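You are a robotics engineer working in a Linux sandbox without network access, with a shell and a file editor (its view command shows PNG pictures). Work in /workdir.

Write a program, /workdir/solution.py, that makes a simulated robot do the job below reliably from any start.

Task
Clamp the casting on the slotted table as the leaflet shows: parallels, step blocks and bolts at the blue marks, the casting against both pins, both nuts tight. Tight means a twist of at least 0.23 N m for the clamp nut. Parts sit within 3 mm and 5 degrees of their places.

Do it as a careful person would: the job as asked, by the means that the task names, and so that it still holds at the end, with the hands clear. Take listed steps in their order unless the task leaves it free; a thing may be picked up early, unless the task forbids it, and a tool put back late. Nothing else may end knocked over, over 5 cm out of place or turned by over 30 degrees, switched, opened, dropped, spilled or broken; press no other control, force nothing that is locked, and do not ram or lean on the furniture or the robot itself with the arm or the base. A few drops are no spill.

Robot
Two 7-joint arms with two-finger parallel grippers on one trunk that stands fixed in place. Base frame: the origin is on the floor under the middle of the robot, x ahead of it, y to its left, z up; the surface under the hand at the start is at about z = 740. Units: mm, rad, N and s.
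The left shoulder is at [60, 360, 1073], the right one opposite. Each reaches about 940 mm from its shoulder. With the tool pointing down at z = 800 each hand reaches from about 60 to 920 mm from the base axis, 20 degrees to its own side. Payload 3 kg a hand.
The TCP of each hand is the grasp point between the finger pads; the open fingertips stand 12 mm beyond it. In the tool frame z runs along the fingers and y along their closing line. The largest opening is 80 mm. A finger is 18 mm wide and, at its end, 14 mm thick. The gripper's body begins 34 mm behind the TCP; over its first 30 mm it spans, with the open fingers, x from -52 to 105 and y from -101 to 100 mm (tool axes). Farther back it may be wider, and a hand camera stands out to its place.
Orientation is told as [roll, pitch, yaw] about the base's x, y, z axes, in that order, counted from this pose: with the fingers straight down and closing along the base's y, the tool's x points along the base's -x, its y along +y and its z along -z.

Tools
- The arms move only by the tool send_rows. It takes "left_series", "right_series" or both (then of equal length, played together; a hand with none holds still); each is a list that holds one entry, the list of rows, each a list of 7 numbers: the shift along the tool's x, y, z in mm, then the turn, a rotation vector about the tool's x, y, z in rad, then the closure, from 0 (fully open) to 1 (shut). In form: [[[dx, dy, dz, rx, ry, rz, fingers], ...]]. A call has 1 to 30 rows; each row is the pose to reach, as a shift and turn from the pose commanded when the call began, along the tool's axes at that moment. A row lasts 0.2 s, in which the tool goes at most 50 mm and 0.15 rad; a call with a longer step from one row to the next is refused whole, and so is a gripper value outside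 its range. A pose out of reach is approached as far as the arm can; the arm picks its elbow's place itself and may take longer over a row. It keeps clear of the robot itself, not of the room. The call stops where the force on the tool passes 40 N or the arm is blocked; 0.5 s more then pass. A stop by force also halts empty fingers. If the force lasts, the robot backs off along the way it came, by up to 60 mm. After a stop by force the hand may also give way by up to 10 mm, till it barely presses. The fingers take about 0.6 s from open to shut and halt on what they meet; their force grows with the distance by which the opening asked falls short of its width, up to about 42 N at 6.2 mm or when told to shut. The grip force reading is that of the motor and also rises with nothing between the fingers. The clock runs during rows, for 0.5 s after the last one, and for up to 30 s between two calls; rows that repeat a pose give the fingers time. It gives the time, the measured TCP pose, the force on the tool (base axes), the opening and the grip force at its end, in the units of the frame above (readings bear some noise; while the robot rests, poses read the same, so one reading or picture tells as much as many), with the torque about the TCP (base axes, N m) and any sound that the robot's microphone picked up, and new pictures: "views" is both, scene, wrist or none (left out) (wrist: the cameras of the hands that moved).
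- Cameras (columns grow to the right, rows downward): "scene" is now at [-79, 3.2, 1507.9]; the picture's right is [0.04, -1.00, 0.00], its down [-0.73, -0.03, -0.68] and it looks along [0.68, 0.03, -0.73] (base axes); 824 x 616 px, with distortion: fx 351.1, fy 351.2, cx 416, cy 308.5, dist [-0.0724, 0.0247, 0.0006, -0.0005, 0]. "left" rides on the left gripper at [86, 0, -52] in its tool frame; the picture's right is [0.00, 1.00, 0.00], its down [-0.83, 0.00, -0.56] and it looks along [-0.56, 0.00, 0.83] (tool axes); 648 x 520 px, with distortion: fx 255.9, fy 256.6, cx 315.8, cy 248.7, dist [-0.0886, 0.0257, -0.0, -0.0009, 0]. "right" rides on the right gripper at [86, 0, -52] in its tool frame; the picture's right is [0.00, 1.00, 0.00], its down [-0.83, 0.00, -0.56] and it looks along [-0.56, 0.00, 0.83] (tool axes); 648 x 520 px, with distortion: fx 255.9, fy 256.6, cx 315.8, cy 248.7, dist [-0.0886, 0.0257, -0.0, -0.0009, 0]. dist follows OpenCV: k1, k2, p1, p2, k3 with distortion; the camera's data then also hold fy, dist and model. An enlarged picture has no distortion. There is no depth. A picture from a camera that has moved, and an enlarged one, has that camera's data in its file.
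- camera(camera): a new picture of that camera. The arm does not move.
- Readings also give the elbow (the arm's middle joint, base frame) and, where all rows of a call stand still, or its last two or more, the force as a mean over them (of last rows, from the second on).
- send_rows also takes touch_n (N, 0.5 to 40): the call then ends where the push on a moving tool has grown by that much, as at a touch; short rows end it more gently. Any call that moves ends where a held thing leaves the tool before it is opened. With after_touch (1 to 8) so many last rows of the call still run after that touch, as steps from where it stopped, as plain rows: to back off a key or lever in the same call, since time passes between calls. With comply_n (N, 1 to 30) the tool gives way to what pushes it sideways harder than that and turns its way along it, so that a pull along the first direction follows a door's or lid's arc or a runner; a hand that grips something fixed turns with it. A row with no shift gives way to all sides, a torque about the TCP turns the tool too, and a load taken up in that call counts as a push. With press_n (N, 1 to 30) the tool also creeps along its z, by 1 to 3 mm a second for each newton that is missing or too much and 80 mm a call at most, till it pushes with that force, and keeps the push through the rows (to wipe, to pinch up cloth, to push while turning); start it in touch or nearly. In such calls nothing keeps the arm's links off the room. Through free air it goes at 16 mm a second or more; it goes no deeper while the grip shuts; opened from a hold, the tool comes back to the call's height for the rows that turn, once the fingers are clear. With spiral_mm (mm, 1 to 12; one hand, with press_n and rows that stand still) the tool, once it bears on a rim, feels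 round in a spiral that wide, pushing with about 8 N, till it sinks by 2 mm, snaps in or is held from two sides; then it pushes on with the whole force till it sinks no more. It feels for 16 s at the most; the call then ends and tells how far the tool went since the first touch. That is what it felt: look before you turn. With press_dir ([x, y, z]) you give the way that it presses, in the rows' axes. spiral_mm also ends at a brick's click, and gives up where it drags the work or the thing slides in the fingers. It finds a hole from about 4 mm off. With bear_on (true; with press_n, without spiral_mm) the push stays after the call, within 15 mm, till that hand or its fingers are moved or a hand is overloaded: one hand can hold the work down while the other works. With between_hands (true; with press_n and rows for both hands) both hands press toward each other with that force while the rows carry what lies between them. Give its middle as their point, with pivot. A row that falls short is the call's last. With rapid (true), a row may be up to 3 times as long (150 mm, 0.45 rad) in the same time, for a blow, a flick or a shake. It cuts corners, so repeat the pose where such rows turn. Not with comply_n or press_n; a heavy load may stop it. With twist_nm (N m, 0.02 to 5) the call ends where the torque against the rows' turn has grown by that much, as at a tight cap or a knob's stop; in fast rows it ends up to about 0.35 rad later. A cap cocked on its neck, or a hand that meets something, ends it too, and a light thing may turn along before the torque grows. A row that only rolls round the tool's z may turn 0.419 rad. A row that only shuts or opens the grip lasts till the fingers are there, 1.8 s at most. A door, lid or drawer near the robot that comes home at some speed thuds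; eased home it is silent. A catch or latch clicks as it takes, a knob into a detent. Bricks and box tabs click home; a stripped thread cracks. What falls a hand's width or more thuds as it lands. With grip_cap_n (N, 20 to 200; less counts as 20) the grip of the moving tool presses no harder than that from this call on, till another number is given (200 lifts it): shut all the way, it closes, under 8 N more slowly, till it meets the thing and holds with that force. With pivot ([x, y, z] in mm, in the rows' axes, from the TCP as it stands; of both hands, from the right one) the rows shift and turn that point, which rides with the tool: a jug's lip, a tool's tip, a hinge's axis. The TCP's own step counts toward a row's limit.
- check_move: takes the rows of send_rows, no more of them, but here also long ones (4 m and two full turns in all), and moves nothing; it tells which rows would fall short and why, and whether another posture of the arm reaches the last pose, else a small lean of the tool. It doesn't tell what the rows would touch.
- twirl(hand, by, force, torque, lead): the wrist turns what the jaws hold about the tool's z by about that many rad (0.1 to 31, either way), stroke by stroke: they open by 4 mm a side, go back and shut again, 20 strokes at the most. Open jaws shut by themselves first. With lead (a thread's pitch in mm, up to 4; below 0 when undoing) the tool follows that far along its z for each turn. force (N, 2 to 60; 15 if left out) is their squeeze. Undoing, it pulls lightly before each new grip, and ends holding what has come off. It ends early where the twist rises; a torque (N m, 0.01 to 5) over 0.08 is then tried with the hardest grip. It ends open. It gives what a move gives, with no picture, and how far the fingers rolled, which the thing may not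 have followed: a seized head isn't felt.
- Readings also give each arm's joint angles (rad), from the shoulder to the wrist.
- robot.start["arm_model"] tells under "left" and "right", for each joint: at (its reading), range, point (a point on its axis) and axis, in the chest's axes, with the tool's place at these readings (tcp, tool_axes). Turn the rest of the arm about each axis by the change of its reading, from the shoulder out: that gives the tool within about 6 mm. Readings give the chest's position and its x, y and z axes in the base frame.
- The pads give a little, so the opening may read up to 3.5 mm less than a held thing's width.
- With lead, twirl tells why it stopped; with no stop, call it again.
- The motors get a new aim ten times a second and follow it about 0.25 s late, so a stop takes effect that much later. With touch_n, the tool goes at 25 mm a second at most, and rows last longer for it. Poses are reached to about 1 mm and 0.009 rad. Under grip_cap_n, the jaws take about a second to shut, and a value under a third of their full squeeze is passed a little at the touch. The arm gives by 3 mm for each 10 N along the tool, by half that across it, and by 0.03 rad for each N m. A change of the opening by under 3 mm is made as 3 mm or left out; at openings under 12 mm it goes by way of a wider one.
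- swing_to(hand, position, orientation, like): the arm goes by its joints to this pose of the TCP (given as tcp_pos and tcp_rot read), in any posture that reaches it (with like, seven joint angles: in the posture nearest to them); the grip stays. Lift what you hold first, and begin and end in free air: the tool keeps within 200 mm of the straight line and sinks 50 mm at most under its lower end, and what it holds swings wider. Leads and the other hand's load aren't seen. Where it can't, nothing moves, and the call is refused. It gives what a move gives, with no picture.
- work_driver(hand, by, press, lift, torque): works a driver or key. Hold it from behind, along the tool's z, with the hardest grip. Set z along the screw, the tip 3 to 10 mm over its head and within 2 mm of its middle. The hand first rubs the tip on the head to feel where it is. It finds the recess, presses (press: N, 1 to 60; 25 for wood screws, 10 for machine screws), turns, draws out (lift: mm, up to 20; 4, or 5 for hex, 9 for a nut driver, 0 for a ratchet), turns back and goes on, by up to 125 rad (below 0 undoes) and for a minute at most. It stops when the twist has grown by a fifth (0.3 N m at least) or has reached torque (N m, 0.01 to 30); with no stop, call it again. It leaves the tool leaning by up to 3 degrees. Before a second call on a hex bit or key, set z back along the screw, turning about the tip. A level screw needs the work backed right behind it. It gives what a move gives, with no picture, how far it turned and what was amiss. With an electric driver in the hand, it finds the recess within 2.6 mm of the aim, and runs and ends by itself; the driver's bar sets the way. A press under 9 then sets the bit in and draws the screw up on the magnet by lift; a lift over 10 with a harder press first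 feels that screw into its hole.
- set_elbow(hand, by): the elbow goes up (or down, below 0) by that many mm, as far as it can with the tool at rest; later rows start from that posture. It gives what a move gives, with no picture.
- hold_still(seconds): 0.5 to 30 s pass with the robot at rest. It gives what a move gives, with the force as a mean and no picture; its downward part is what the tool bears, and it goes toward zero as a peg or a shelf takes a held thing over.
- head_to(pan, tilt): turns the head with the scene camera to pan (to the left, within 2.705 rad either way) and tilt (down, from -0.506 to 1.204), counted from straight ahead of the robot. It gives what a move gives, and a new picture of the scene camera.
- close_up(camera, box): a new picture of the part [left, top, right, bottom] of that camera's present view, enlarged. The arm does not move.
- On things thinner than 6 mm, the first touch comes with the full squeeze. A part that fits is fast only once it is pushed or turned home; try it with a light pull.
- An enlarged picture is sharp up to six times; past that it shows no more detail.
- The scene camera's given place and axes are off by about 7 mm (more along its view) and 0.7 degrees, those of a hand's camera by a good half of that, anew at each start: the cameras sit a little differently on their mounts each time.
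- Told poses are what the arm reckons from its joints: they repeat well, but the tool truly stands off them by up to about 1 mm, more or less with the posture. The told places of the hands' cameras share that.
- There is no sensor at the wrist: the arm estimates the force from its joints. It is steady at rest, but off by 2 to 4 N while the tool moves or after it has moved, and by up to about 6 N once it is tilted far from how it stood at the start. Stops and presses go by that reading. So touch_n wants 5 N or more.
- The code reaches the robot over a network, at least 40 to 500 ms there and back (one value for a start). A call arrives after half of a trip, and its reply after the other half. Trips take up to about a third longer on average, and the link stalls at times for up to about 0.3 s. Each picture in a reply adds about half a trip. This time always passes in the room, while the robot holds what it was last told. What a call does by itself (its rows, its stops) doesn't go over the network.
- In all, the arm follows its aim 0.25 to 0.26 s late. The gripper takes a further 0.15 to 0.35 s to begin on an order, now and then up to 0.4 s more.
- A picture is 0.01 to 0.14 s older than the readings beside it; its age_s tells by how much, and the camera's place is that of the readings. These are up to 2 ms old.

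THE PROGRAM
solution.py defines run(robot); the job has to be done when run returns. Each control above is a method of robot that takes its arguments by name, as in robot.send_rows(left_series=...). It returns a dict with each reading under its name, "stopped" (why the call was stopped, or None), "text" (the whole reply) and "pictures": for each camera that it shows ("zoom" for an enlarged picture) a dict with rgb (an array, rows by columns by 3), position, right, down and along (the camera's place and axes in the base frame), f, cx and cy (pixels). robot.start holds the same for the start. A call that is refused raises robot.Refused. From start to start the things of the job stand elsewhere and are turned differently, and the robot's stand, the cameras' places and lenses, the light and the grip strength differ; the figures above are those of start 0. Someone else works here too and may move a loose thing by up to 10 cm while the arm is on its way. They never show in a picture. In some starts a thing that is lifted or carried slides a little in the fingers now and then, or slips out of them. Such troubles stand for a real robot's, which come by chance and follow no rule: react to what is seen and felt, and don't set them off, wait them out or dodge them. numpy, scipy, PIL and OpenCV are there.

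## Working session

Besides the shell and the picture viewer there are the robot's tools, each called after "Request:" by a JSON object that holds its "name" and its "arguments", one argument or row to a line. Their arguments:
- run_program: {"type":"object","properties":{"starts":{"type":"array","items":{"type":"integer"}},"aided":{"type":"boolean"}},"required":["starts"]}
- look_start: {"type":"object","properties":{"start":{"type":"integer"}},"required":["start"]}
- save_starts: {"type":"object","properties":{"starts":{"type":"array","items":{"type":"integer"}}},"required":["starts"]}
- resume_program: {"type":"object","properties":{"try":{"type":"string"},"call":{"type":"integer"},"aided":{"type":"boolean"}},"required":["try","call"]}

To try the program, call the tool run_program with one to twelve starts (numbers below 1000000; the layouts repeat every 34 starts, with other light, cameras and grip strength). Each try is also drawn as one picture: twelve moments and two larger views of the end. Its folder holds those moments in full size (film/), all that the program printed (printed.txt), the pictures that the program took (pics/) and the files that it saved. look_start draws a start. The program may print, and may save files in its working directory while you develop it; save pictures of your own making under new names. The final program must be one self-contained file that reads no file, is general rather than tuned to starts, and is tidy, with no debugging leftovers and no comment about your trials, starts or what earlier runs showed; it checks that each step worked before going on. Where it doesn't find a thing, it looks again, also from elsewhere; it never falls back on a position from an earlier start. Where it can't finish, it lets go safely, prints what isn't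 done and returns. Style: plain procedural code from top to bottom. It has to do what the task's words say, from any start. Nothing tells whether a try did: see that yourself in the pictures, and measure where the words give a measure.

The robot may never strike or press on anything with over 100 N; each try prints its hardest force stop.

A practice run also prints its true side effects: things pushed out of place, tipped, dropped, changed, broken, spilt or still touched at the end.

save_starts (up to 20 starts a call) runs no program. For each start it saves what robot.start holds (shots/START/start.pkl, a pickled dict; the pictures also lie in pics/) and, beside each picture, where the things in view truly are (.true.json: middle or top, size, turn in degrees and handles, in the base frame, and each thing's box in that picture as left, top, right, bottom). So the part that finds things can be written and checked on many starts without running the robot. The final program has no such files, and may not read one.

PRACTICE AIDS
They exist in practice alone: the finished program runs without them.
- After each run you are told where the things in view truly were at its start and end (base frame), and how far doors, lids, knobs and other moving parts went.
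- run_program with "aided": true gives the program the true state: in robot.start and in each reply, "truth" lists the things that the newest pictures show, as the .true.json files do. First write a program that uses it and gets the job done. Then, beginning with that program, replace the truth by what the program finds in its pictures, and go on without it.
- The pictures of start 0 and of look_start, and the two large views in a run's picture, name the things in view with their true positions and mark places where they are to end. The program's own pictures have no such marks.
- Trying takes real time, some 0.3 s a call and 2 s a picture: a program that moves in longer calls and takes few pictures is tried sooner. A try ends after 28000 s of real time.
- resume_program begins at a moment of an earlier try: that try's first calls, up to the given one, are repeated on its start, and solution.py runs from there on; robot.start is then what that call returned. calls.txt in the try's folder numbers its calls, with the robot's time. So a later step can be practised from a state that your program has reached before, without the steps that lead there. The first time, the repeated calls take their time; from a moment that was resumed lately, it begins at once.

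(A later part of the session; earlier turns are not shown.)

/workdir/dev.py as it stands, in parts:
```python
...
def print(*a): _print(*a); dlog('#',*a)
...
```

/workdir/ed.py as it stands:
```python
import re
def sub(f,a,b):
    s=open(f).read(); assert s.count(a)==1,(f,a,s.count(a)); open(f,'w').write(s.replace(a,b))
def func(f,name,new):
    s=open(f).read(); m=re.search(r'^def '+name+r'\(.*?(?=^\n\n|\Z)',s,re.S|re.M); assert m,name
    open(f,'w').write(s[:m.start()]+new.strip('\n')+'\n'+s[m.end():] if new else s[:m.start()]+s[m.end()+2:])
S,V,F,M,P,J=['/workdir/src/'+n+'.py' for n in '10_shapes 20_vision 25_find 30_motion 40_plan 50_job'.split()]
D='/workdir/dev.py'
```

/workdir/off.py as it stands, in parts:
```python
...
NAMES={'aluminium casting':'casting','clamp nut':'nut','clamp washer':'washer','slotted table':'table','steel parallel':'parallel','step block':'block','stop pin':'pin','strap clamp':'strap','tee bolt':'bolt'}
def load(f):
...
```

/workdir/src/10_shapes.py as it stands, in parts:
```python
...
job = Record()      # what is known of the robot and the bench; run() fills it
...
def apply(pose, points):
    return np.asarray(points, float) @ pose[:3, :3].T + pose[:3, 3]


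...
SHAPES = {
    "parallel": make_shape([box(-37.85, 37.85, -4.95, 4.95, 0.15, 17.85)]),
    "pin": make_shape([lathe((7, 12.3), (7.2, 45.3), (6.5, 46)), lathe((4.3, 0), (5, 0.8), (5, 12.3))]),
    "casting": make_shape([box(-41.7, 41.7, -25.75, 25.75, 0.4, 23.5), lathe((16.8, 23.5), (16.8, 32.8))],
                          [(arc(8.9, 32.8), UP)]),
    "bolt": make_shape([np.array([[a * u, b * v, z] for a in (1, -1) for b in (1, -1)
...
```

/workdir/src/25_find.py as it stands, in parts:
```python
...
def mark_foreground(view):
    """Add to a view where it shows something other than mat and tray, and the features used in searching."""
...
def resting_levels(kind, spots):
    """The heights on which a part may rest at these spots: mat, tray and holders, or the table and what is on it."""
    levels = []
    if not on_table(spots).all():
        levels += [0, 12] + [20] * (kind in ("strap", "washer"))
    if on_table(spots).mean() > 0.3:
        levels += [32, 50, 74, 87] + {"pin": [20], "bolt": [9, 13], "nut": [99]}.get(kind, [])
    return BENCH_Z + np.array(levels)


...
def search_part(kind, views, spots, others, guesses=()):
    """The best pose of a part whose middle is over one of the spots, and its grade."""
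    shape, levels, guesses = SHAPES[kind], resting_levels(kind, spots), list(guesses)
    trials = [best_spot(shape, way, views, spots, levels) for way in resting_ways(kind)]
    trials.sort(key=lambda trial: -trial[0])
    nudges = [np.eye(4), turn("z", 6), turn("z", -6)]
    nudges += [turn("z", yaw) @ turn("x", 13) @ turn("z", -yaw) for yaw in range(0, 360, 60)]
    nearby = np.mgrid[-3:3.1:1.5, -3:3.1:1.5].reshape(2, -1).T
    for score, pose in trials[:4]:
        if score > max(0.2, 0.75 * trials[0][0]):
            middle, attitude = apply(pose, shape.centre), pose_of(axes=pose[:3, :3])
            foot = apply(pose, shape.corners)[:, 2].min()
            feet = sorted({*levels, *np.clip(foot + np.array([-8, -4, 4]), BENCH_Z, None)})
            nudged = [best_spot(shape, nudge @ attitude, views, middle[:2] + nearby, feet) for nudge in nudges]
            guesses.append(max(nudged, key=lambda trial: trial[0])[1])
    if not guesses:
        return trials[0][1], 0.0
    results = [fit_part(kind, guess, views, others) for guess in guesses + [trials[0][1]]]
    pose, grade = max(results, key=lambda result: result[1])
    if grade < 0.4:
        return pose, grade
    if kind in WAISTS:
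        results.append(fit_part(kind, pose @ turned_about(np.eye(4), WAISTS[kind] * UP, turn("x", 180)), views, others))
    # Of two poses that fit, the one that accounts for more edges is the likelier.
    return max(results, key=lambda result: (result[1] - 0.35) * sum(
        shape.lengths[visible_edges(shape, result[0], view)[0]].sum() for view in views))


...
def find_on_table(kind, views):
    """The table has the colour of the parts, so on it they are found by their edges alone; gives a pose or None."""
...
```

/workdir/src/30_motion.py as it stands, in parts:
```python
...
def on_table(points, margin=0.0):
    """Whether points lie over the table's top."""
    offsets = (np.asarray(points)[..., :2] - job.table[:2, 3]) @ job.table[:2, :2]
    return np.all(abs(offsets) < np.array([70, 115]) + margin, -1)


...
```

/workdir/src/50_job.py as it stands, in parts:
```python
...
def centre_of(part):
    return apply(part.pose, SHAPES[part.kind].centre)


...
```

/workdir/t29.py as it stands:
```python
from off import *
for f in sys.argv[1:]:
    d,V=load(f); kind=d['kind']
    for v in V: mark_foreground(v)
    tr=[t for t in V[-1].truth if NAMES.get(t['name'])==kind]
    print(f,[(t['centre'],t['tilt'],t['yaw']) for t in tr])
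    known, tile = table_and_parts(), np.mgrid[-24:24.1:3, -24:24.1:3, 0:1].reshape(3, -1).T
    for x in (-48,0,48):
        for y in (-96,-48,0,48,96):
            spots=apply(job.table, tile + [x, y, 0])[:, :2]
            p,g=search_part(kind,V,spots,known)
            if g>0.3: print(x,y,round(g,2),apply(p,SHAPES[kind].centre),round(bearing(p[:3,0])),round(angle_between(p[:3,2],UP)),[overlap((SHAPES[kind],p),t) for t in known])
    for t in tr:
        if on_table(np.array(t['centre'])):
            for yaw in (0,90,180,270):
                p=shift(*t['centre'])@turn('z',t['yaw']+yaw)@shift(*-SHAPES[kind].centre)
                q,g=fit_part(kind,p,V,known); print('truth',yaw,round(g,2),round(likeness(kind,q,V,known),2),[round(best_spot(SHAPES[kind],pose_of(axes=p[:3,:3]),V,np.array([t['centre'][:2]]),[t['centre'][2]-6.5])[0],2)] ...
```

```bash
cd /workdir && python3 - <<'E'
from ed import *
sub(F,'''    for score, pose in trials[:4]:
        if score > max(0.2, 0.75 * trials[0][0]):''','''    for score, pose in trials[:4]:
        if score > max(0.08 if on_table(spots).mean() > 0.5 else 0.2, 0.75 * trials[0][0]):''')
sub(F,'''{"pin": [20], "bolt": [9, 13], "nut": [99]}''','''{"pin": [20], "bolt": [9, 13], "strap": [83], "nut": [99]}''')
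E
python3 t29.py runs/026_start107/d073_table_strap.pkl runs/026_start107/d086_table_strap.pkl runs/026_start107/d112_table_strap.pkl | cut -c1-120
cat > t30.py <<'E'
from off import *
for f in sys.argv[1:]:
    try: d,V=load(f)
    except Exception as e: continue
    kind=d['kind']; t0=time.time()
    for v in V: mark_foreground(v)
    r=find_on_table(kind,V)
    tr=[t for t in V[-1].truth if NAMES.get(t['name'])==kind and on_table(np.array(t['centre'])) and not any(p.kind==kind and norm(centre_of(p)-t['centre'])<8 for p in job.parts)]
    ok=r and tr and min(norm(apply(r[0],SHAPES[kind].centre)-t['centre']) for t in tr)<6
    print('HIT' if ok else 'WRONG' if r and tr else 'FALSE' if r else 'MISS' if tr else 'none',f[5:],r and round(r[1],2),[(t['centre'],t['tilt']) for t in tr],round(time.time()-t0,1),flush=True)
E
ls runs/*/d*_table_*.pkl > l.txt; (python3 t30.py $(awk 'NR%2' l.txt) > o1.txt 2>&1 &) ; timeout 520 python3 t30.py $(awk 'NR%2==0' l.txt) > o2.txt 2>&1; cat o1.txt o2.txt | sort | cut -c1-150
```

```text
runs/026_start107/d073_table_strap.pkl [([616.0, 97.0, 827.0], 17, 74.0), ([651.0, -277.0, 766.0], 0, -115.0)]
-48 0 0.46 [600.6   91.42 847.26] 68 155 [False, False, False, False, False, False, False, False, False, False, False, F
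-48 48 0.36 [605.22 122.48 836.4 ] 82 90 [False, False, False, False, False, False, False, False, False, False, False, F
0 -48 0.3 [591.45  22.51 841.28] 125 18 [False, False, False, False, False, False, False, True, False, False, False, Fal
0 0 0.57 [615.59  96.57 826.64] 78 14 [False, False, False, False, False, False, False, False, False, False, False, Fals
0 48 0.67 [615.37  96.23 826.92] 74 17 [False, False, False, False, False, False, False, False, False, False, False, Fal
48 48 0.44 [646.27  92.21 775.3 ] 66 164 [True, False, False, True, False, False, False, False, False, True, False, Fals
truth 0 0.38 0.85 [np.float64(0.16)] [False, False, False, False, False, False, False, False, False, False, False, False
truth 90 0.0 0.0 [np.float64(-0.03)] [False, False, False, False, False, False, False, False, False, False, False, False
truth 180 0.42 0.85 [np.float64(0.14)] [False, False, False, False, False, False, False, False, False, False, False, Fal
truth 270 0.0 0.0 [np.float64(-0.02)] [False, False, False, False, False, False, False, False, False, False, False, Fals
runs/026_start107/d086_table_strap.pkl [([612.0, 97.0, 827.0], 18, 72.0), ([651.0, -277.0, 766.0], 0, -115.0)]
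-48 0 0.48 [605.82  94.01 833.35] 73 164 [False, False, False, False, False, False, False, False, False, False, False, F
0 0 0.65 [611.45  96.84 826.57] 73 17 [False, False, False, False, False, False, False, False, False, False, False, Fals
0 48 0.57 [613.43  96.4  824.65] 75 157 [False, False, False, False, False, False, False, False, False, False, False, Fa
48 -96 0.58 [644.98 -46.11 753.51] -112 97 [True, False, False, False, False, False, False, False, False, False, False, 
48 0 0.45 [645.3   95.11 778.65] -103 17 [True, False, False, True, False, False, False, False, False, True, False, Fals
48 48 0.37 [645.86  97.02 782.02] -103 171 [False, False, False, True, False, False, False, False, False, True, False, F
truth 0 0.56 0.85 [np.float64(0.14)] [False, False, False, False, False, False, False, False, False, False, False, False
truth 90 0.0 0.0 [np.float64(-0.03)] [False, False, False, False, False, False, False, False, False, False, False, False
truth 180 0.5 0.85 [np.float64(0.13)] [False, False, False, False, False, False, False, False, False, False, False, Fals
truth 270 0.0 0.0 [np.float64(-0.04)] [False, False, False, False, False, False, False, False, False, False, False, Fals
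runs/026_start107/d112_table_strap.pkl [([601.0, 103.0, 820.0], 0, 51.0), ([500.0, 161.0, 746.0], 0, 170.0)]
-48 0 0.7 [600.67 102.4  819.82] 51 2 [False, False, False, False, False, False, False, False, False, False, False, Fals
-48 48 0.34 [592.35 142.42 852.03] -146 34 [False, False, False, False, False, False, False, False, False, False, False,
0 0 0.7 [600.66 102.4  819.82] 51 2 [False, False, False, False, False, False, False, False, False, False, False, False,
0 48 0.7 [600.66 102.4  819.82] 51 2 [False, False, False, False, False, False, False, False, False, False, False, False
truth 0 0.7 0.85 [np.float64(0.18)] [False, False, False, False, False, False, False, False, False, False, False, False,
truth 90 0.25 0.85 [np.float64(-0.05)] [False, False, False, False, False, False, False, False, False, False, False, Fal
truth 180 0.53 0.85 [np.float64(0.11)] [False, False, False, False, False, False, False, False, False, False, False, Fal
truth 270 0.29 0.85 [np.float64(-0.02)] [False, False, False, False, False, False, False, False, False, False, False, Fa
FALSE 021_start6/d021_table_parallel.pkl 0.54 [] 3.3
FALSE 021_start6/d091_table_washer.pkl 0.52 [] 3.5
FALSE 021_start6/d098_table_washer.pkl 0.52 [] 3.5
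FALSE 021_start6/d113_table_washer.pkl 0.53 [] 3.4
FALSE 021_start6/d120_table_washer.pkl 0.5 [] 3.6
FALSE 021_start6/d131_table_washer.pkl 0.49 [] 3.2
FALSE 021_start6/d138_table_washer.pkl 0.49 [] 3.3
FALSE 021_start6/d178_table_nut.pkl 0.5 [] 7.1
FALSE 021_start6/d226_table_nut.pkl 0.49 [] 7.4
FALSE 021_start6/d244_table_nut.pkl 0.45 [] 7.5
FALSE 024_start39/d089_table_bolt.pkl 0.49 [] 6.2
FALSE 024_start39/d098_table_bolt.pkl 0.57 [] 6.2
FALSE 024_start39/d120_table_washer.pkl 0.52 [] 4.0
FALSE 024_start43/d058_table_bolt.pkl 0.7 [] 6.1
FALSE 024_start43/d091_table_nut.pkl 0.73 [] 7.3
FALSE 026_start107/d073_table_nut.pkl 0.47 [] 7.5
FALSE 026_start107/d096_table_nut.pkl 0.53 [] 7.3
FALSE 026_start107/d112_table_nut.pkl 0.5 [] 7.2
FALSE 026_start107/d120_table_nut.pkl 0.5 [] 7.4
FALSE 026_start107/d128_table_nut.pkl 0.49 [] 7.4
FALSE 026_start107/d136_table_nut.pkl 0.47 [] 7.7
HIT 021_start6/d053_table_pin.pkl 0.69 [([735.0, -10.0, 783.0], 0)] 3.9
HIT 021_start6/d060_table_pin.pkl 0.66 [([735.0, -10.0, 783.0], 0)] 4.3
HIT 021_start6/d067_table_pin.pkl 0.65 [([735.0, -10.0, 783.0], 0)] 4.2
HIT 021_start6/d084_table_pin.pkl 0.71 [([735.0, -10.0, 783.0], 0)] 4.0
HIT 021_start6/d091_table_pin.pkl 0.68 [([736.0, -10.0, 783.0], 0)] 4.0
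HIT 021_start6/d098_table_pin.pkl 0.66 [([736.0, -10.0, 783.0], 0)] 4.0
HIT 021_start6/d113_table_pin.pkl 0.7 [([735.0, -10.0, 783.0], 0)] 3.9
HIT 021_start6/d120_table_pin.pkl 0.65 [([735.0, -10.0, 783.0], 0)] 4.0
HIT 021_start6/d131_table_pin.pkl 0.67 [([736.0, -10.0, 783.0], 0)] 4.1
HIT 021_start6/d138_table_pin.pkl 0.66 [([718.0, 3.0, 797.0], 90), ([735.0, -10.0, 783.0], 0)] 3.8
HIT 021_start6/d146_table_pin.pkl 0.61 [([718.0, 3.0, 797.0], 90), ([735.0, -10.0, 783.0], 0)] 4.1
HIT 021_start6/d164_table_pin.pkl 0.56 [([718.0, 3.0, 797.0], 90), ([735.0, -10.0, 783.0], 0)] 4.0
HIT 021_start6/d178_table_pin.pkl 0.62 [([718.0, 3.0, 797.0], 90), ([735.0, -10.0, 783.0], 0)] 4.2
HIT 021_start6/d186_table_pin.pkl 0.62 [([718.0, 3.0, 797.0], 90), ([735.0, -10.0, 783.0], 0)] 4.4
HIT 021_start6/d204_table_pin.pkl 0.58 [([718.0, 3.0, 797.0], 90), ([735.0, -10.0, 783.0], 0)] 4.0
HIT 021_start6/d218_table_pin.pkl 0.6 [([718.0, 3.0, 797.0], 90), ([735.0, -10.0, 783.0], 0)] 4.4
HIT 021_start6/d226_table_pin.pkl 0.62 [([718.0, 3.0, 797.0], 90), ([735.0, -10.0, 783.0], 0)] 4.4
HIT 021_start6/d244_table_pin.pkl 0.56 [([718.0, 3.0, 797.0], 90), ([735.0, -10.0, 783.0], 0)] 4.2
HIT 023_start47/d047_table_bolt.pkl 0.87 [([533.0, 71.0, 758.0], 90)] 6.1
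HIT 023_start47/d060_table_bolt.pkl 0.71 [([523.0, 69.0, 758.0], 90), ([553.0, 74.0, 770.0], 103)] 6.3
HIT 023_start47/d082_table_bolt.pkl 0.73 [([523.0, 69.0, 758.0], 90), ([553.0, 74.0, 770.0], 103)] 5.9
HIT 023_start47/d092_table_bolt.pkl 0.7 [([523.0, 69.0, 758.0], 90), ([553.0, 74.0, 770.0], 103)] 5.4
HIT 023_start47/d098_table_bolt.pkl 0.71 [([523.0, 69.0, 758.0], 90), ([553.0, 74.0, 770.0], 103)] 5.3
HIT 023_start47/d104_table_bolt.pkl 0.72 [([523.0, 69.0, 758.0], 90), ([553.0, 74.0, 770.0], 103)] 5.6
HIT 024_start39/d076_table_strap.pkl 0.79 [([630.0, 109.0, 840.0], 16)] 16.3
HIT 024_start39/d089_table_strap.pkl 0.81 [([629.0, 105.0, 840.0], 16)] 16.6
HIT 024_start40/d084_table_washer.pkl 0.63 [([697.0, -33.0, 829.0], 0)] 3.8
HIT 025_start46/d068_table_bolt.pkl 0.62 [([675.0, 63.0, 758.0], 90)] 6.9
HIT 025_start49/d046_table_bolt.pkl 0.7 [([678.0, 106.0, 779.0], 93)] 6.1
HIT 025_start50/d051_table_bolt.pkl 0.59 [([608.0, -7.0, 758.0], 90)] 5.8
HIT 025_start50/d122_table_nut.pkl 0.83 [([664.0, -19.0, 847.0], 4)] 7.7
HIT 025_start73/d067_table_strap.pkl 0.75 [([629.0, 109.0, 840.0], 16)] 17.1
HIT 025_start73/d081_table_bolt.pkl 0.72 [([632.0, 134.0, 797.0], 0)] 6.2
HIT 026_start107/d073_table_strap.pkl 0.67 [([616.0, 97.0, 827.0], 17)] 15.9
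HIT 026_start107/d086_table_strap.pkl 0.65 [([612.0, 97.0, 827.0], 18)] 16.7
HIT 026_start107/d096_table_strap.pkl 0.69 [([601.0, 103.0, 820.0], 0)] 15.9
MISS 019_start9/d056_table_bolt.pkl None [([600.0, 10.0, 797.0], 0)] 6.9
WRONG 019_start9/d072_table_bolt.pkl 0.46 [([608.0, 13.0, 797.0], 0)] 7.1
WRONG 019_start9/d090_table_bolt.pkl 0.46 [([608.0, 13.0, 797.0], 0)] 6.3
WRONG 023_start47/d111_table_bolt.pkl 0.65 [([553.0, 74.0, 770.0], 103)] 6.0
none 019_start12/d037_table_pin.pkl None [] 3.9
none 019_start12/d059_table_block.pkl None [] 12.0
none 019_start16/d028_table_block.pkl None [] 11.2
none 019_start16/d082_table_nut.pkl None [] 7.4
none 019_start9/d090_table_block.pkl None [] 11.5
none 019_start9/d090_table_nut.pkl None [] 7.4
none 021_start12/d026_table_pin.pkl None [] 3.4
none 021_start12/d044_table_pin.pkl None [] 3.7
none 021_start12/d068_table_block.pkl None [] 12.0
none 021_start12/d083_table_block.pkl None [] 11.7
none 021_start6/d098_table_nut.pkl None [] 7.1
none 021_start6/d113_table_nut.pkl None [] 7.4
none 021_start6/d138_table_block.pkl None [] 10.7
none 021_start6/d164_table_nut.pkl None [] 6.9
none 021_start6/d186_table_casting.pkl None [] 6.2
none 021_start6/d186_table_nut.pkl None [] 7.1
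none 021_start6/d204_table_nut.pkl None [] 7.3
none 021_start6/d218_table_casting.pkl None [] 6.2
none 021_start9/d060_table_nut.pkl None [] 7.2
none 022_start37/d065_table_bolt.pkl None [] 6.5
none 022_start44/d032_table_nut.pkl None [] 7.0
none 023_start47/d082_table_nut.pkl None [] 6.8
none 023_start47/d092_table_nut.pkl None [] 6.7
none 023_start47/d098_table_nut.pkl None [] 6.6
none 023_start47/d104_table_nut.pkl None [] 6.6
none 024_start39/d054_table_strap.pkl None [] 15.7
none 024_start39/d076_table_bolt.pkl None [] 6.3
none 024_start39/d076_table_nut.pkl None [] 7.2
none 024_start39/d089_table_nut.pkl None [] 7.8
none 024_start39/d098_table_nut.pkl None [] 7.1
none 024_start40/d084_table_nut.pkl None [] 7.3
none 024_start42/d021_table_nut.pkl None [] 6.5
none 024_start42/d048_table_nut.pkl None [] 6.3
none 024_start42/d070_table_bolt.pkl None [] 6.2
none 024_start43/d047_table_bolt.pkl None [] 5.7
none 024_start43/d047_table_nut.pkl None [] 6.9
none 024_start43/d047_table_strap.pkl None [] 15.5
none 024_start43/d058_table_nut.pkl None [] 7.0
none 025_start34/d041_table_nut.pkl None [] 6.9
none 025_start34/d053_table_nut.pkl None [] 7.1
none 025_start34/d060_table_nut.pkl None [] 7.2
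none 025_start34/d074_table_nut.pkl None [] 7.5
none 025_start34/d125_table_nut.pkl None [] 7.5
none 025_start46/d041_table_pin.pkl None [] 3.8
none 025_start73/d067_table_bolt.pkl None [] 6.4
none 025_start73/d067_table_nut.pkl None [] 7.9
none 026_start107/d073_table_bolt.pkl None [] 6.1
none 026_start107/d086_table_nut.pkl None [] 7.5
none 026_start52/d060_table_nut.pkl None [] 6.8
```

```bash
cd /workdir && cat src/30_motion.py src/40_plan.py
```

```text
# ---------------------------------------------------------------- room for the hands

def skin(shape, spacing):
    """A shape's corners, and points spread evenly over its surface."""
    points = []
    for piece in shape.pieces:
        for a, b, c in piece[ConvexHull(piece).simplices]:
            count = int(3 * max(norm(a - b), norm(b - c), norm(c - a)) / spacing) + 1
            u, v = np.array(np.triu_indices(count + 1))[:, :, None] / count
            points.append(a * u + b * (v - u) + c * (1 - v))
    points = np.vstack(points) / spacing
    points = points[np.argsort(norm(points - np.rint(points), axis=1))]
    return np.vstack([shape.corners, spacing * points[np.unique(np.rint(points), axis=0, return_index=True)[1]]])


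FINGER_SKIN = skin(FINGER, 4.0)
PALM_SKIN = skin(PALM, 9.0)
PALM_SKIN = np.vstack([PALM_SKIN[PALM_SKIN[:, 2] > -104], PALM_SKIN[PALM_SKIN[:, 2] <= -104][::8]])
MAP_CORNER, MAP_SIZE = np.array([150.0, -900.0]), np.array([1100, 1800])


def finger_poses(opening):
    return [turn("z", yaw) @ shift(y=opening / 2) for yaw in (0, 180)]


def finger_points(opening):
    return np.vstack([apply(pose, FINGER_SKIN) for pose in finger_poses(opening)])


def hand_points(opening):
    return np.vstack([finger_points(opening), PALM_SKIN])


def height_map(things):
    """The height of the bench and these things over each square millimetre."""
    heights = np.full(MAP_SIZE, BENCH_Z, np.float32)
    for shape, pose in things:
        for piece, faces in zip(shape.pieces, shape.planes):
            corners, faces = apply(pose, piece), faces @ inv(pose)
            low = np.clip(corners[:, :2].min(0) - MAP_CORNER, 0, MAP_SIZE).astype(int)
            high = np.clip(corners[:, :2].max(0) - MAP_CORNER + 2, 0, MAP_SIZE).astype(int)
            window = np.s_[low[0]:high[0], low[1]:high[1]]
            cells = np.moveaxis(np.mgrid[window], 0, -1) + MAP_CORNER
            rising = faces[:, 2] >= 0
            cuts = -(cells @ faces[:, :2].T + faces[:, 3]) / (faces[:, 2] + np.where(rising, 1e-6, -1e-6))
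            top, bottom = cuts[..., rising].min(-1), cuts[..., ~rising].max(-1)
            heights[window] = np.maximum(heights[window], np.where(top > bottom, top, 0))
    return heights


def cells_of(points):
    """Where points lie on a map of the bench, as an index."""
    cells = np.clip((points[..., :2] - (MAP_CORNER - 0.5)).astype(int), 0, MAP_SIZE - 1)
    return cells[..., 0], cells[..., 1]


def headroom(heights, points):
    """How far the lowest of the points stays above the height map."""
    return (points[..., 2] - heights[cells_of(points)]).min(-1)


def on_table(points, margin=0.0):
    """Whether points lie over the table's top."""
    offsets = (np.asarray(points)[..., :2] - job.table[:2, 3]) @ job.table[:2, :2]
    return np.all(abs(offsets) < np.array([70, 115]) + margin, -1)


def parts_about(*but):
    """The parts whose places are known, as (shape, pose) pairs."""
    return [(SHAPES[part.kind], part.pose) for part in job.parts
            if not any(part is other for other in (job.held, *but))]


def table_and_parts(*but):
    return [(TABLE, job.table)] + parts_about(*but)


def hand_in_view(view):
    if view.tool is None:
        return []
    return [(FINGER, view.tool @ pose) for pose in finger_poses(view.opening)] + view.load


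def in_the_way(view, others=(), margin=1.0):
    """What may hide an edge in a view, as (shape, pose, margin) triples."""
    return ([(shape, pose, margin) for shape, pose in hand_in_view(view)]
            + [(TRAY_BOARD, pose, -2.5) for pose in job.trays.values()]
            + [(shape, pose, -0.4) for shape, pose in others])


def among(others):
    """For fitting a shape that stands among these things: what may hide it in each view."""
    return lambda view: in_the_way(view, others)


def strain(hand, tools):
    """How awkward tool poses are for an arm; 100 or more is beyond it."""
    x, y, z, position = np.moveaxis(tools[..., :3, :], -1, 0)
    back = job.shoulders[hand] - (position - 207 * z)
    across, aside, along = (np.sum(back * axis, -1) for axis in (x, y, z))
    stretch = np.hypot(np.hypot(across, aside) - 88, along)
    roll = np.degrees(np.arctan2(aside, across))
    near_stop = abs(wrap(roll + 45 * HANDS[hand]))
    return (6 * ramp(stretch, 660, 712) + 100 * (stretch > 712) + abs(roll) / 90
            + 5 * ramp(near_stop, 115, 150) + 100 * (near_stop > 150))


# ---------------------------------------------------------------- moving

def command(name, **arguments):
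    """Call the robot and keep its readings."""
    try:
        reply = getattr(job.robot, name)(**arguments)
    except job.robot.Refused as refusal:
        raise Trouble(f"{name} was refused: {refusal}") from None
    if "left_tcp_pos" in reply:
        job.readings = reply
    return reply


def tool_of(hand):
    attitude = Rotation.from_euler("xyz", job.readings[hand + "_tcp_rot"]).as_matrix()
    return pose_of(job.readings[hand + "_tcp_pos"], attitude) @ POINTING_DOWN


def opening_of(hand):
    return job.readings[hand + "_gripper_width"]


def rows_for(hand, poses):
    moves = inv(tool_of(hand)) @ np.array(poses)
    rows = np.c_[moves[:, :3, 3], Rotation.from_matrix(moves[:, :3, :3]).as_rotvec(),
                 np.full(len(moves), job.closure[hand])]
    return {hand + "_series": [rows.round(5).tolist()]}


def follow(hand, poses, **options):
    """Go through the poses, a row for each; tells whether something stopped the hand."""
    for first in range(0, len(poses), 30):
        reply = command("send_rows", **rows_for(hand, poses[first:first + 30]), **options)
        if job.held and (opening_of(hand) < 3 or "left the tool" in str(reply["stopped"])):
            lost, job.held = job.held, None
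            forget(lost)
            raise Trouble(f"the {lost.kind} slipped out")
        if reply["stopped"]:
            return True
    return False


def route(hand, start, end, step=35.0, turn_step=7.0):
    """Poses on a straight line, the tool turning the way that its last joint allows."""
    ends = []
    for pose in (start, end):
        lean = aligning(-UP, pose[:3, 2])
        yaw = bearing(-(inv(lean) @ pose)[:3, 0])
        middle = bearing(pose[:3, 3] - job.shoulders[hand]) - 45 * HANDS[hand]
        ends.append(np.r_[pose[:3, 3], np.degrees(cv2.Rodrigues(lean[:3, :3])[0][:, 0]), middle + wrap(yaw - middle)])
    change = ends[1] - ends[0]
    count = int(max(norm(change[:3]) / step, (norm(change[3:6]) + abs(change[6])) / turn_step)) + 1
    return [shift(*way[:3]) @ turn(unit(way[3:6]), norm(way[3:6])) @ turn("z", way[6]) @ POINTING_DOWN
            for way in np.linspace(*ends, count + 1)[1:]]


def move(hand, target, step=20.0, **options):
    """Go straight to a pose; tells whether something stopped the hand."""
    return follow(hand, route(hand, tool_of(hand), target, step), **options)


def feel(hand, target, step, touch):
    """Go gently to a pose unless something is in the way; tells whether something is.

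    The force reading jumps when the arm changes direction, so a touch counts only if it repeats.
    """
    stops = []
    while move(hand, target, step, touch_n=touch):
        stops.append(tool_of(hand)[:3, 3])
        if len(stops) > 3 or len(stops) > 1 and norm(stops[-1] - stops[-2]) < 1:
            return True
    return False


def roll(hand, angle, step, **options):
    """Roll the hand about its own axis, clockwise from above; tells whether something stopped it."""
    angles = np.linspace(0, angle, int(abs(angle) / step) + 2)[1:]
    return follow(hand, [tool_of(hand) @ turn("z", part) for part in angles], **options)


def rise(hand, height):
    """Lift the empty hand gently. If a finger has caught on something, go back and open wider."""
    start = tool_of(hand)
    for _ in range(3):
        if not feel(hand, shift(z=height) @ start, 5.0, 10):
            return
        feel(hand, shift(z=-2) @ start, 1.0, 10)
        set_fingers(hand, opening_of(hand) + 10)
    raise Trouble(f"the {hand} hand is caught")


def set_fingers(hand, opening):
    job.closure[hand] = float(np.clip(1 - opening / 80, 0, 1))
    command("send_rows", **rows_for(hand, [tool_of(hand)]))


def way_over(hand, start, end, points, heights):
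    """Poses that lead from start to end over everything in between."""
    probes = np.array([start] + route(hand, start, end, 8.0, 3.0))
    room = headroom(heights, points @ probes[:, :3, :3].transpose(0, 2, 1) + probes[:, None, :3, 3])
    cruise = np.max(probes[:, 2, 3] - room + 14, initial=0.0, where=room < 14)
    above = [shift(z=max(0.0, cruise - pose[2, 3])) @ pose for pose in (start, end)]
    step = 25.0 if job.held else 35.0
    return (route(hand, start, above[0], 15.0) + [above[0]] + route(hand, *above, step)
            + [above[1]] + route(hand, above[1], end, 15.0))


def travel(hand, target):
    """Take a hand, and what it holds, to a pose."""
    points = hand_points(opening_of(hand))
    if job.held:
        points = np.vstack([points, apply(job.hold, SHAPES[job.held.kind].points)])
    heights = grown(height_map(furniture() + parts_about()), 6)
    for _ in range(2):
        if follow(hand, way_over(hand, tool_of(hand), target, points, heights)):
            raise Trouble(f"the {hand} hand was stopped on its way")
        miss = inv(target) @ tool_of(hand)
        if norm(miss[:3, 3]) < 4 and np.trace(miss) > 3.997:
            return
    raise Trouble(f"the {hand} hand did not get there")


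def park(hand):
    """Take a hand up and out to its own side, and bring its elbow back upright."""
    rest = shift(530, 520 * HANDS[hand], 1090) @ POINTING_DOWN
    if norm(tool_of(hand) - rest) > 10:
        travel(hand, rest)
        heading = np.radians(bearing(rest[:3, 3] - job.shoulders[hand]))
        command("swing_to", hand=hand, position=rest[:3, 3].tolist(), orientation=[0, 0, 0],
                like=[-heading, -0.1, 0, 2.1, 0, 1.1, -heading])


def take_over(hand):
    """Make this the working hand; the other makes way."""
    if job.working != hand:
        park(job.working)
    job.working = hand


def within_reach(hand, stations):
    """Ask the robot whether the hand can go through these poses."""
    take_over(hand)
    poses = []
    for start, end in zip([tool_of(hand)] + stations, stations):
        poses += route(hand, start, end, 300.0, 50.0)
    return "fall short" not in command("check_move", **rows_for(hand, poses[:30]))["text"]


# ---------------------------------------------------------------- looking

def picture_of(hand, point, radius):
    """An enlarged view of what lies within so many mm of a point."""
    lens = job.robot.start["pictures"][hand]
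    seen = apply(inv(tool_of(hand) @ job.mounts[hand] @ job.mount_error.get(hand, np.eye(4))), point)
    matrix = np.array([[lens["f"], 0, lens["cx"]], [0, lens["fy"], lens["cy"]], [0, 0, 1]])
    middle = cv2.projectPoints(seen[None], np.zeros(3), np.zeros(3), matrix, np.array(lens["dist"], float))[0].ravel()
    size = np.array(lens["rgb"].shape[1::-1])
    half = size * np.clip(radius * lens["f"] / seen[2] / size[1], 0.085, 0.5)
    middle = np.clip(middle, half, size - half)
    picture = command("close_up", camera=hand, box=[int(edge) for edge in np.r_[middle - half, middle + half]])
    view = make_view(picture["pictures"]["zoom"], hand)
    view.tool, view.opening = tool_of(hand), opening_of(hand)
    return view


def looking_pose(hand, point, distance, azimuth, elevation, aside):
    """The tool pose that shows a point from a direction, so many degrees clear of the picture's middle."""
    mount = job.mounts[hand]
    sight = turn("y", aside)[:3, :3] @ mount[:3, 2]
    attitude = turn("z", azimuth) @ turn("y", elevation - 90 + angle_between(sight, UP)) @ POINTING_DOWN
    return shift(*point - apply(attitude, mount[:3, 3] + distance * sight)) @ attitude


def look_at(hand, point, distance, radius, directions):
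    """Views of a point from as near to each (azimuth, elevation) as the arm gets."""
    heights, points = grown(height_map(furniture() + parts_about()), 10), hand_points(opening_of(hand))
    ahead = bearing(point - job.shoulders[hand])
    aside = np.clip(np.degrees(np.arctan2(radius, distance)) - 14, 0, 14)
    views = []
    for azimuth, elevation in directions:
        offers = [(abs(swing) / 12 + abs(dip) / 6 + back / 25,
                   looking_pose(hand, point, distance + back, ahead + azimuth + swing, elevation + dip, aside))
                  for swing in range(-75, 76, 15) for dip in (10, 0, -10, -20, -30) for back in (0, 50, 120, 220)]
        offers = sorted(((cost + strain(hand, pose), pose) for cost, pose in offers), key=lambda offer: offer[0])
        clear = [pose for cost, pose in offers if cost < 100 and headroom(heights, apply(pose, points)) > 20]
        pose = next((pose for pose in clear[:5] + clear[5::8] if within_reach(hand, [pose])), None)
        if pose is None:
            raise Trouble(f"the {hand} hand finds no place to look from")
        travel(hand, pose)
        views.append(picture_of(hand, point, radius))
    return views


# ---------------------------------------------------------------- choosing a grip

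# Where the pads may squeeze a part: the axis along which they close, and the box between them.
# A box without length stands for a cylinder, which may be taken from any side.
PINCHES = {
    "parallel": [(axis, (-37.9, 37.9, -4.9, 4.9, 0, 18)) for axis in range(3)],
    "casting": [(1, (-42, 42, -25.9, 25.9, 0, 24)), (2, (-15, 15, -15, 15, 0, 33)), (1, (0, 0, -16.8, 16.8, 24, 33))],
    "block": [(1, (-12, 24, -12, 12, 0, 28)), (1, (0, 24, -12, 12, 0, 42)), (0, (-24, 24, -12, 12, 0, 14)),
              (0, (-12, 24, -12, 12, 14, 28)), (0, (0, 24, -12, 12, 28, 42))],
    "strap": [(1, (-30, 39, -13, 13, 0, 13)), (2, (8, 39, -13, 13, 0, 13))],
    "pin": [(1, (0, 0, -7.2, 7.2, 13, 45))],
    "bolt": [(1, (0, 0, -4.9, 4.9, 70, 86)), (1, (0, 0, -4.3, 4.3, 8, 38)),     # pads catch at the thread's end
             (0, (-8.8, 8.8, -7, 7, 0, 6)), (1, (-7, 7, -8.8, 8.8, 0, 6))],
    "washer": [(1, (0, 0, -12.4, 12.4, 0, 5))],
    "nut": [(1, (0, 0, -14.2, 14.2, 4, 16))],
}
# The turns about its middle that leave a part looking the same.
SYMMETRIES = {
    "parallel": [turn("z", yaw) @ turn("x", roll) for yaw in (0, 180) for roll in (0, 180)],
    "casting": [turn("z", yaw) for yaw in (0, 180)],
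    "block": [np.eye(4)],
    "strap": [np.eye(4)],
    "pin": [turn("z", yaw) for yaw in range(0, 360, 15)],
    "bolt": [turn("z", yaw) for yaw in range(0, 360, 90)],
    "washer": [turn("z", yaw) @ turn("x", roll) for yaw in range(0, 360, 15) for roll in (0, 180)],
    "nut": [turn("z", yaw) for yaw in range(0, 360, 15)],
}
# The sides that may be up when a part is put down on the way, by how many quarter turns they leave.
STAGES = {
    "parallel": [[(0, 0, 1), (0, 0, -1)], [(0, 1, 0), (0, -1, 0)]],
    "casting": [[(0, 0, 1)], [(1, 0, 0), (-1, 0, 0)], [(0, 1, 0), (0, -1, 0), (0, 0, -1)]],
    "block": [[(0, 0, 1)], [(0, 1, 0), (0, -1, 0), (-1, 0, 0)]],
    "strap": [[(0, 0, 1)], [(-1, 0, 0)], [(0, 1, 0), (0, -1, 0), (0, 0, -1)]],
    "pin": [[(0, 0, 1)], [(1, 0, 0), (-1, 0, 0)]],
    "bolt": [[(0, 0, 1)], [(1, 0, 0), (-1, 0, 0)]],
    "washer": [[(0, 0, 1), (0, 0, -1)]],
    "nut": [[(0, 0, 1)], [(1, 0, 0), (-1, 0, 0)]],
}
# From how steep a tilt a part settles by itself onto the side that it is put down on.
SETTLING = {"parallel": 12, "casting": 9, "block": 15, "strap": 0, "pin": 0, "bolt": 0, "washer": 30, "nut": 28}


def lookalikes(kind, pose):
    return [pose @ turned_about(np.eye(4), SHAPES[kind].centre, symmetry) for symmetry in SYMMETRIES[kind]]


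def ways_to_grip(part):
    """The attitudes in which the hand may come at a part, each with its pad contact; all in the part's frame."""
    up, ways = part.pose[2, :3], []
    level = 0.0 if part.kind == "bolt" and up[2] > 0.9 else bearing(up)
    for axis, limits in PINCHES[part.kind]:
        low, high = np.reshape(limits, (3, 2)).T.astype(float)
        width, cylinder = high[axis] - low[axis], low[0] == high[0]
        low[axis] = high[axis] = (low[axis] + high[axis]) / 2
        face = np.stack(np.meshgrid(*[np.linspace(a, b, int(b - a) + 1) for a, b in zip(low, high)]), -1).reshape(-1, 3)
        for spin in range(0, 360, 15) if cylinder else (0, 180):
            closing = apply(turn("z", level + spin), np.eye(3)[1]) if cylinder else np.eye(3)[axis] * (1 - spin / 90)
            if abs(closing @ up) > 0.45:
                continue
            down = unit(closing * (closing @ up) - up)
            square = [side * sign for side in np.eye(3) for sign in (1, -1) if abs(side @ closing) < 0.01]
            nearest = max(square, key=lambda side: side @ down)
            if cylinder and nearest @ down < 0.71:
                nearest = np.cross(closing, UP)
            for pitch in range(0, 360, 5):
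                approach = apply(turn(closing, pitch), nearest)
                if approach @ up < -0.57:
                    ways.append(Record(axes=np.c_[np.cross(closing, approach), closing, approach], face=face,
                                       width=width, cylinder=cylinder, spots=None))
    return ways


def clear_spots(way, part, maps):
    """The places for the TCP at which a way to grip has a good hold and room, with their costs and openings."""
    shape = SHAPES[part.kind]
    face, balance = way.face @ way.axes, shape.balance @ way.axes
    middle = np.clip(shape.balance, way.face.min(0), way.face.max(0)) @ way.axes
    spots = np.array([middle + [x, 0, z] for x in (0, -3, 3, -6, 6, -9, 9, -13, 13, -18, 18, -25, 25)
                      for z in np.arange(-60, 12, 1.0 if way.width > 60 or part.kind == "washer" else 1.5)])
    spots = spots[(spots[:, 2] > face[:, 2].min() - 10) & (spots[:, 2] < face[:, 2].min() + 32)]
    points = shape.points @ way.axes
    bulges = points[abs(points[:, 1] - middle[1]) > way.width / 2 + 2] - spots[:, None]
    spots = spots[~np.any((abs(bulges[..., 0]) < 9) & (abs(bulges[..., 2] - 2.75) < 9.25), 1)]
    on_pad = face - spots[:, None]
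    touch = ramp(np.minimum(9 - abs(on_pad[..., 0]), 9.25 - abs(on_pad[..., 2] - 2.75)), 0, 4 if way.cylinder else 2)
    area = touch.sum(1) * (12 if way.cylinder else 1) + 1e-6
    lever = (touch @ face / (touch.sum(1)[:, None] + 1e-6) - balance) * [1, 0, 1] @ way.axes.T
    sideways = norm(np.cross(lever, part.pose[2, :3]), axis=1) + norm(lever[:, :2], axis=1)
    costs = 50 / np.sqrt(area) + 0.15 * sideways + 0.03 * norm(lever, axis=1)
    costs += way.cylinder * 0.3 * abs(on_pad[..., 0].mean(1)) * abs(way.axes[2, 2])
    best = np.argsort(costs)[:160]
    best = best[area[best] > 16]
    spots, costs = spots[best] @ way.axes.T, costs[best]
    tools = apply(part.pose, spots), part.pose[:3, :3] @ way.axes
    costs += crowding(maps.bare, *tools, finger_points(way.width)) + crowding(maps.full_wide, *tools, PALM_SKIN)
    for failed in job.failed_grips:
        distances = norm(tools[0] - failed[:3, 3], axis=1)
        costs += 2 * (distances < 5) + 1.5 * (distances < 40) * (abs(tools[1][:, 1] @ failed[:3, 1]) > 0.95)
    spots, costs, tools = spots[costs < 100], costs[costs < 100], (tools[0][costs < 100], tools[1])
    openings = np.minimum(way.width + np.array([12, 20, 6]), 80)
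    extra = np.array([crowding(maps.full, *tools, finger_points(opening)) + cost
                      for opening, cost in zip(openings, (0, 0.3, 1.5))])
    costs += extra.min(0) + 2 * (way.width > 70)
    return spots[costs < 100], costs[costs < 100], openings[extra.argmin(0)][costs < 100]


def crowding(maps, positions, axes, points):
    """The cost of the points' nearness to things, for each position of the tool; 100 is a collision."""
    points = np.float32(points @ axes.T) + np.float32(positions[:, None])
    tight, wide = (headroom(heights, points) for heights in maps)
    return 100 * (tight < 0.7) + 1.5 * ramp(-tight, -2.5, -0.7) + 1.5 * ramp(-wide, -2.5, 0)


def plan_move(part, goals, final=False):
    """The easiest way for either hand to take a part and set it in one of the goal poses, or None."""
    bare = height_map(furniture() + parts_about(part))
    full = np.maximum(bare, height_map([(SHAPES[part.kind], part.pose)]))
    maps = Record(bare=(grown(bare, 1), grown(bare, 3)), full=(grown(full, 1), np.maximum(full, grown(bare, 3))),
                  bare_wide=(grown(bare, 5), grown(bare, 8)), full_wide=(grown(full, 5), grown(full, 8)))
    ways = [way for way in ways_to_grip(part) if not (final and way.cylinder and part.kind == "casting")]
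    steepest = {"nut": 4, "bolt": 20}.get(part.kind, 55) if final else 55
    if not ways:
        return None
    grips = np.array([pose_of(way.face.mean(0), way.axes) for way in ways])
    picks, places = part.pose @ grips, np.array(goals)[:, None] @ grips
    leans = [angle_between(tools[..., :3, 2], -UP) for tools in (picks, places)]
    fixed = (leans[0] / 22) ** 2 + (leans[1] / 18) ** 2
    fixed += 100 * (leans[1] > steepest) + 100 * (abs(places[..., 2, 1]) > 0.3)
    effort = np.array([fixed + strain(hand, picks) + strain(hand, places) + 0.5 * (hand != job.working)
                       + 3 * ramp(-HANDS[hand] * picks[:, 1, 3], 0, 250) for hand in HANDS])
    plans = []
    for index in np.argsort(effort, axis=None)[:1500]:
        side, goal, number = np.unravel_index(index, effort.shape)
        way, cost = ways[number], effort[side, goal, number]
        if cost >= 100 or len(plans) >= 40:
            break
        if way.spots is None:
            way.spots, way.costs, way.openings = clear_spots(way, part, maps)
        if len(way.spots):
            tools = apply(goals[goal], way.spots), goals[goal][:3, :3] @ way.axes
            costs = cost + way.costs + crowding(maps.bare_wide, *tools, PALM_SKIN)
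            costs += crowding(maps.bare, *tools, finger_points(min(way.width + 4, 80)))
            costs += np.minimum(3, crowding(maps.bare, *tools, finger_points(min(way.width + 19, 80))))
            if final and part.kind == "nut":
                costs += 100 * (norm(way.spots[:, :2], axis=1) > 3.5)
            best = costs.argmin()
            if costs[best] < 100:
                plans.append(Record(cost=costs[best], hand=list(HANDS)[side], goal=goals[goal], width=way.width,
                                    tool=pose_of(way.spots[best], way.axes), opening=way.openings[best]))
    for plan in sorted(plans, key=lambda plan: plan.cost)[:20]:
        pick, place = part.pose @ plan.tool, plan.goal @ plan.tool
        if within_reach(plan.hand, [shift(z=60) @ pick, pick, shift(z=60) @ pick, shift(z=60) @ place, place]):
            return plan
    return None


def free_spots(part):
    """Level places with much room around them, in easy reach of both hands; the best first."""
    heights = height_map(furniture() + parts_about(part))
    uneven = grown(heights, 1) - grown(heights, -1) > 1
    room = cv2.distanceTransform(job.bench * ~(uneven | (heights > BENCH_Z + 13)), cv2.DIST_L2, 3)
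    cells = np.argwhere(room[::10, ::10] > SHAPES[part.kind].radius + 18) * 10
    spots = np.c_[cells + MAP_CORNER, heights[tuple(cells.T)]]
    reach = np.max([norm(spots[:, :2] - shoulder[:2], axis=1) for shoulder in job.shoulders.values()], 0)
    costs = np.maximum(reach, 640) - 2 * np.minimum(room[tuple(cells.T)], 80)
    costs += 0.1 * norm(spots - part.pose[:3, 3], axis=1)
    chosen = []
    while len(chosen) < 3 and len(spots) and costs.min() < np.inf:
        chosen.append(spots[costs.argmin()])
        costs[norm(spots - chosen[-1], axis=1) < 90] = np.inf
    return chosen


def poses_on(spot, kind, up, yaws):
    """Poses in which a part rests on a spot, with one of its directions up."""
    shape = SHAPES[kind]
    attitude = turn("x", 180) if up[2] < -0.999 else aligning(up, UP)
    resting = shift(z=-apply(attitude, shape.corners - shape.centre)[:, 2].min()) @ attitude @ shift(*-shape.centre)
    return [shift(*spot) @ turn("z", yaw) @ resting for yaw in yaws]


def plan_stopover(part):
    """A move to a free spot that leaves a part nearer to upright, or at least turned and easier to get at."""
    now, spots = part.pose[2, :3], free_spots(part)
    for ups in STAGES[part.kind] + [[now]]:
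        if part.kind in ROUND and ups[0][2] == 0:
            ups = apply(turn("z", bearing(now)), ups)
        gaps = angle_between(np.array(ups), now)
        tilts = {0, SETTLING[part.kind] * (gaps.min() > 45)}
        for spot in spots:
            offers = []
            for tilt in tilts:
                tilted = [apply(turn(unit(np.cross(up, now)), tilt), up) for up in ups]
                goals = [goal for up in tilted for goal in poses_on(spot, part.kind, up, range(0, 360, 15))]
                if gaps.min() < 20 and ups[0][2] < 1:
                    goals = [goal for goal in goals if abs(bearing((goal @ inv(part.pose))[:3, 0]) - 90) < 45]
                plan = plan_move(part, goals)
                if plan:
                    offers.append((plan.cost + tilt / 6, plan))
            if offers:
                return min(offers, key=lambda offer: offer[0])[1]
    if part.grade < 0.55:
        forget(part)
        job.decoys.append((SHAPES[part.kind], part.pose))
    raise Trouble(f"no way to get hold of the {part.kind}")
```

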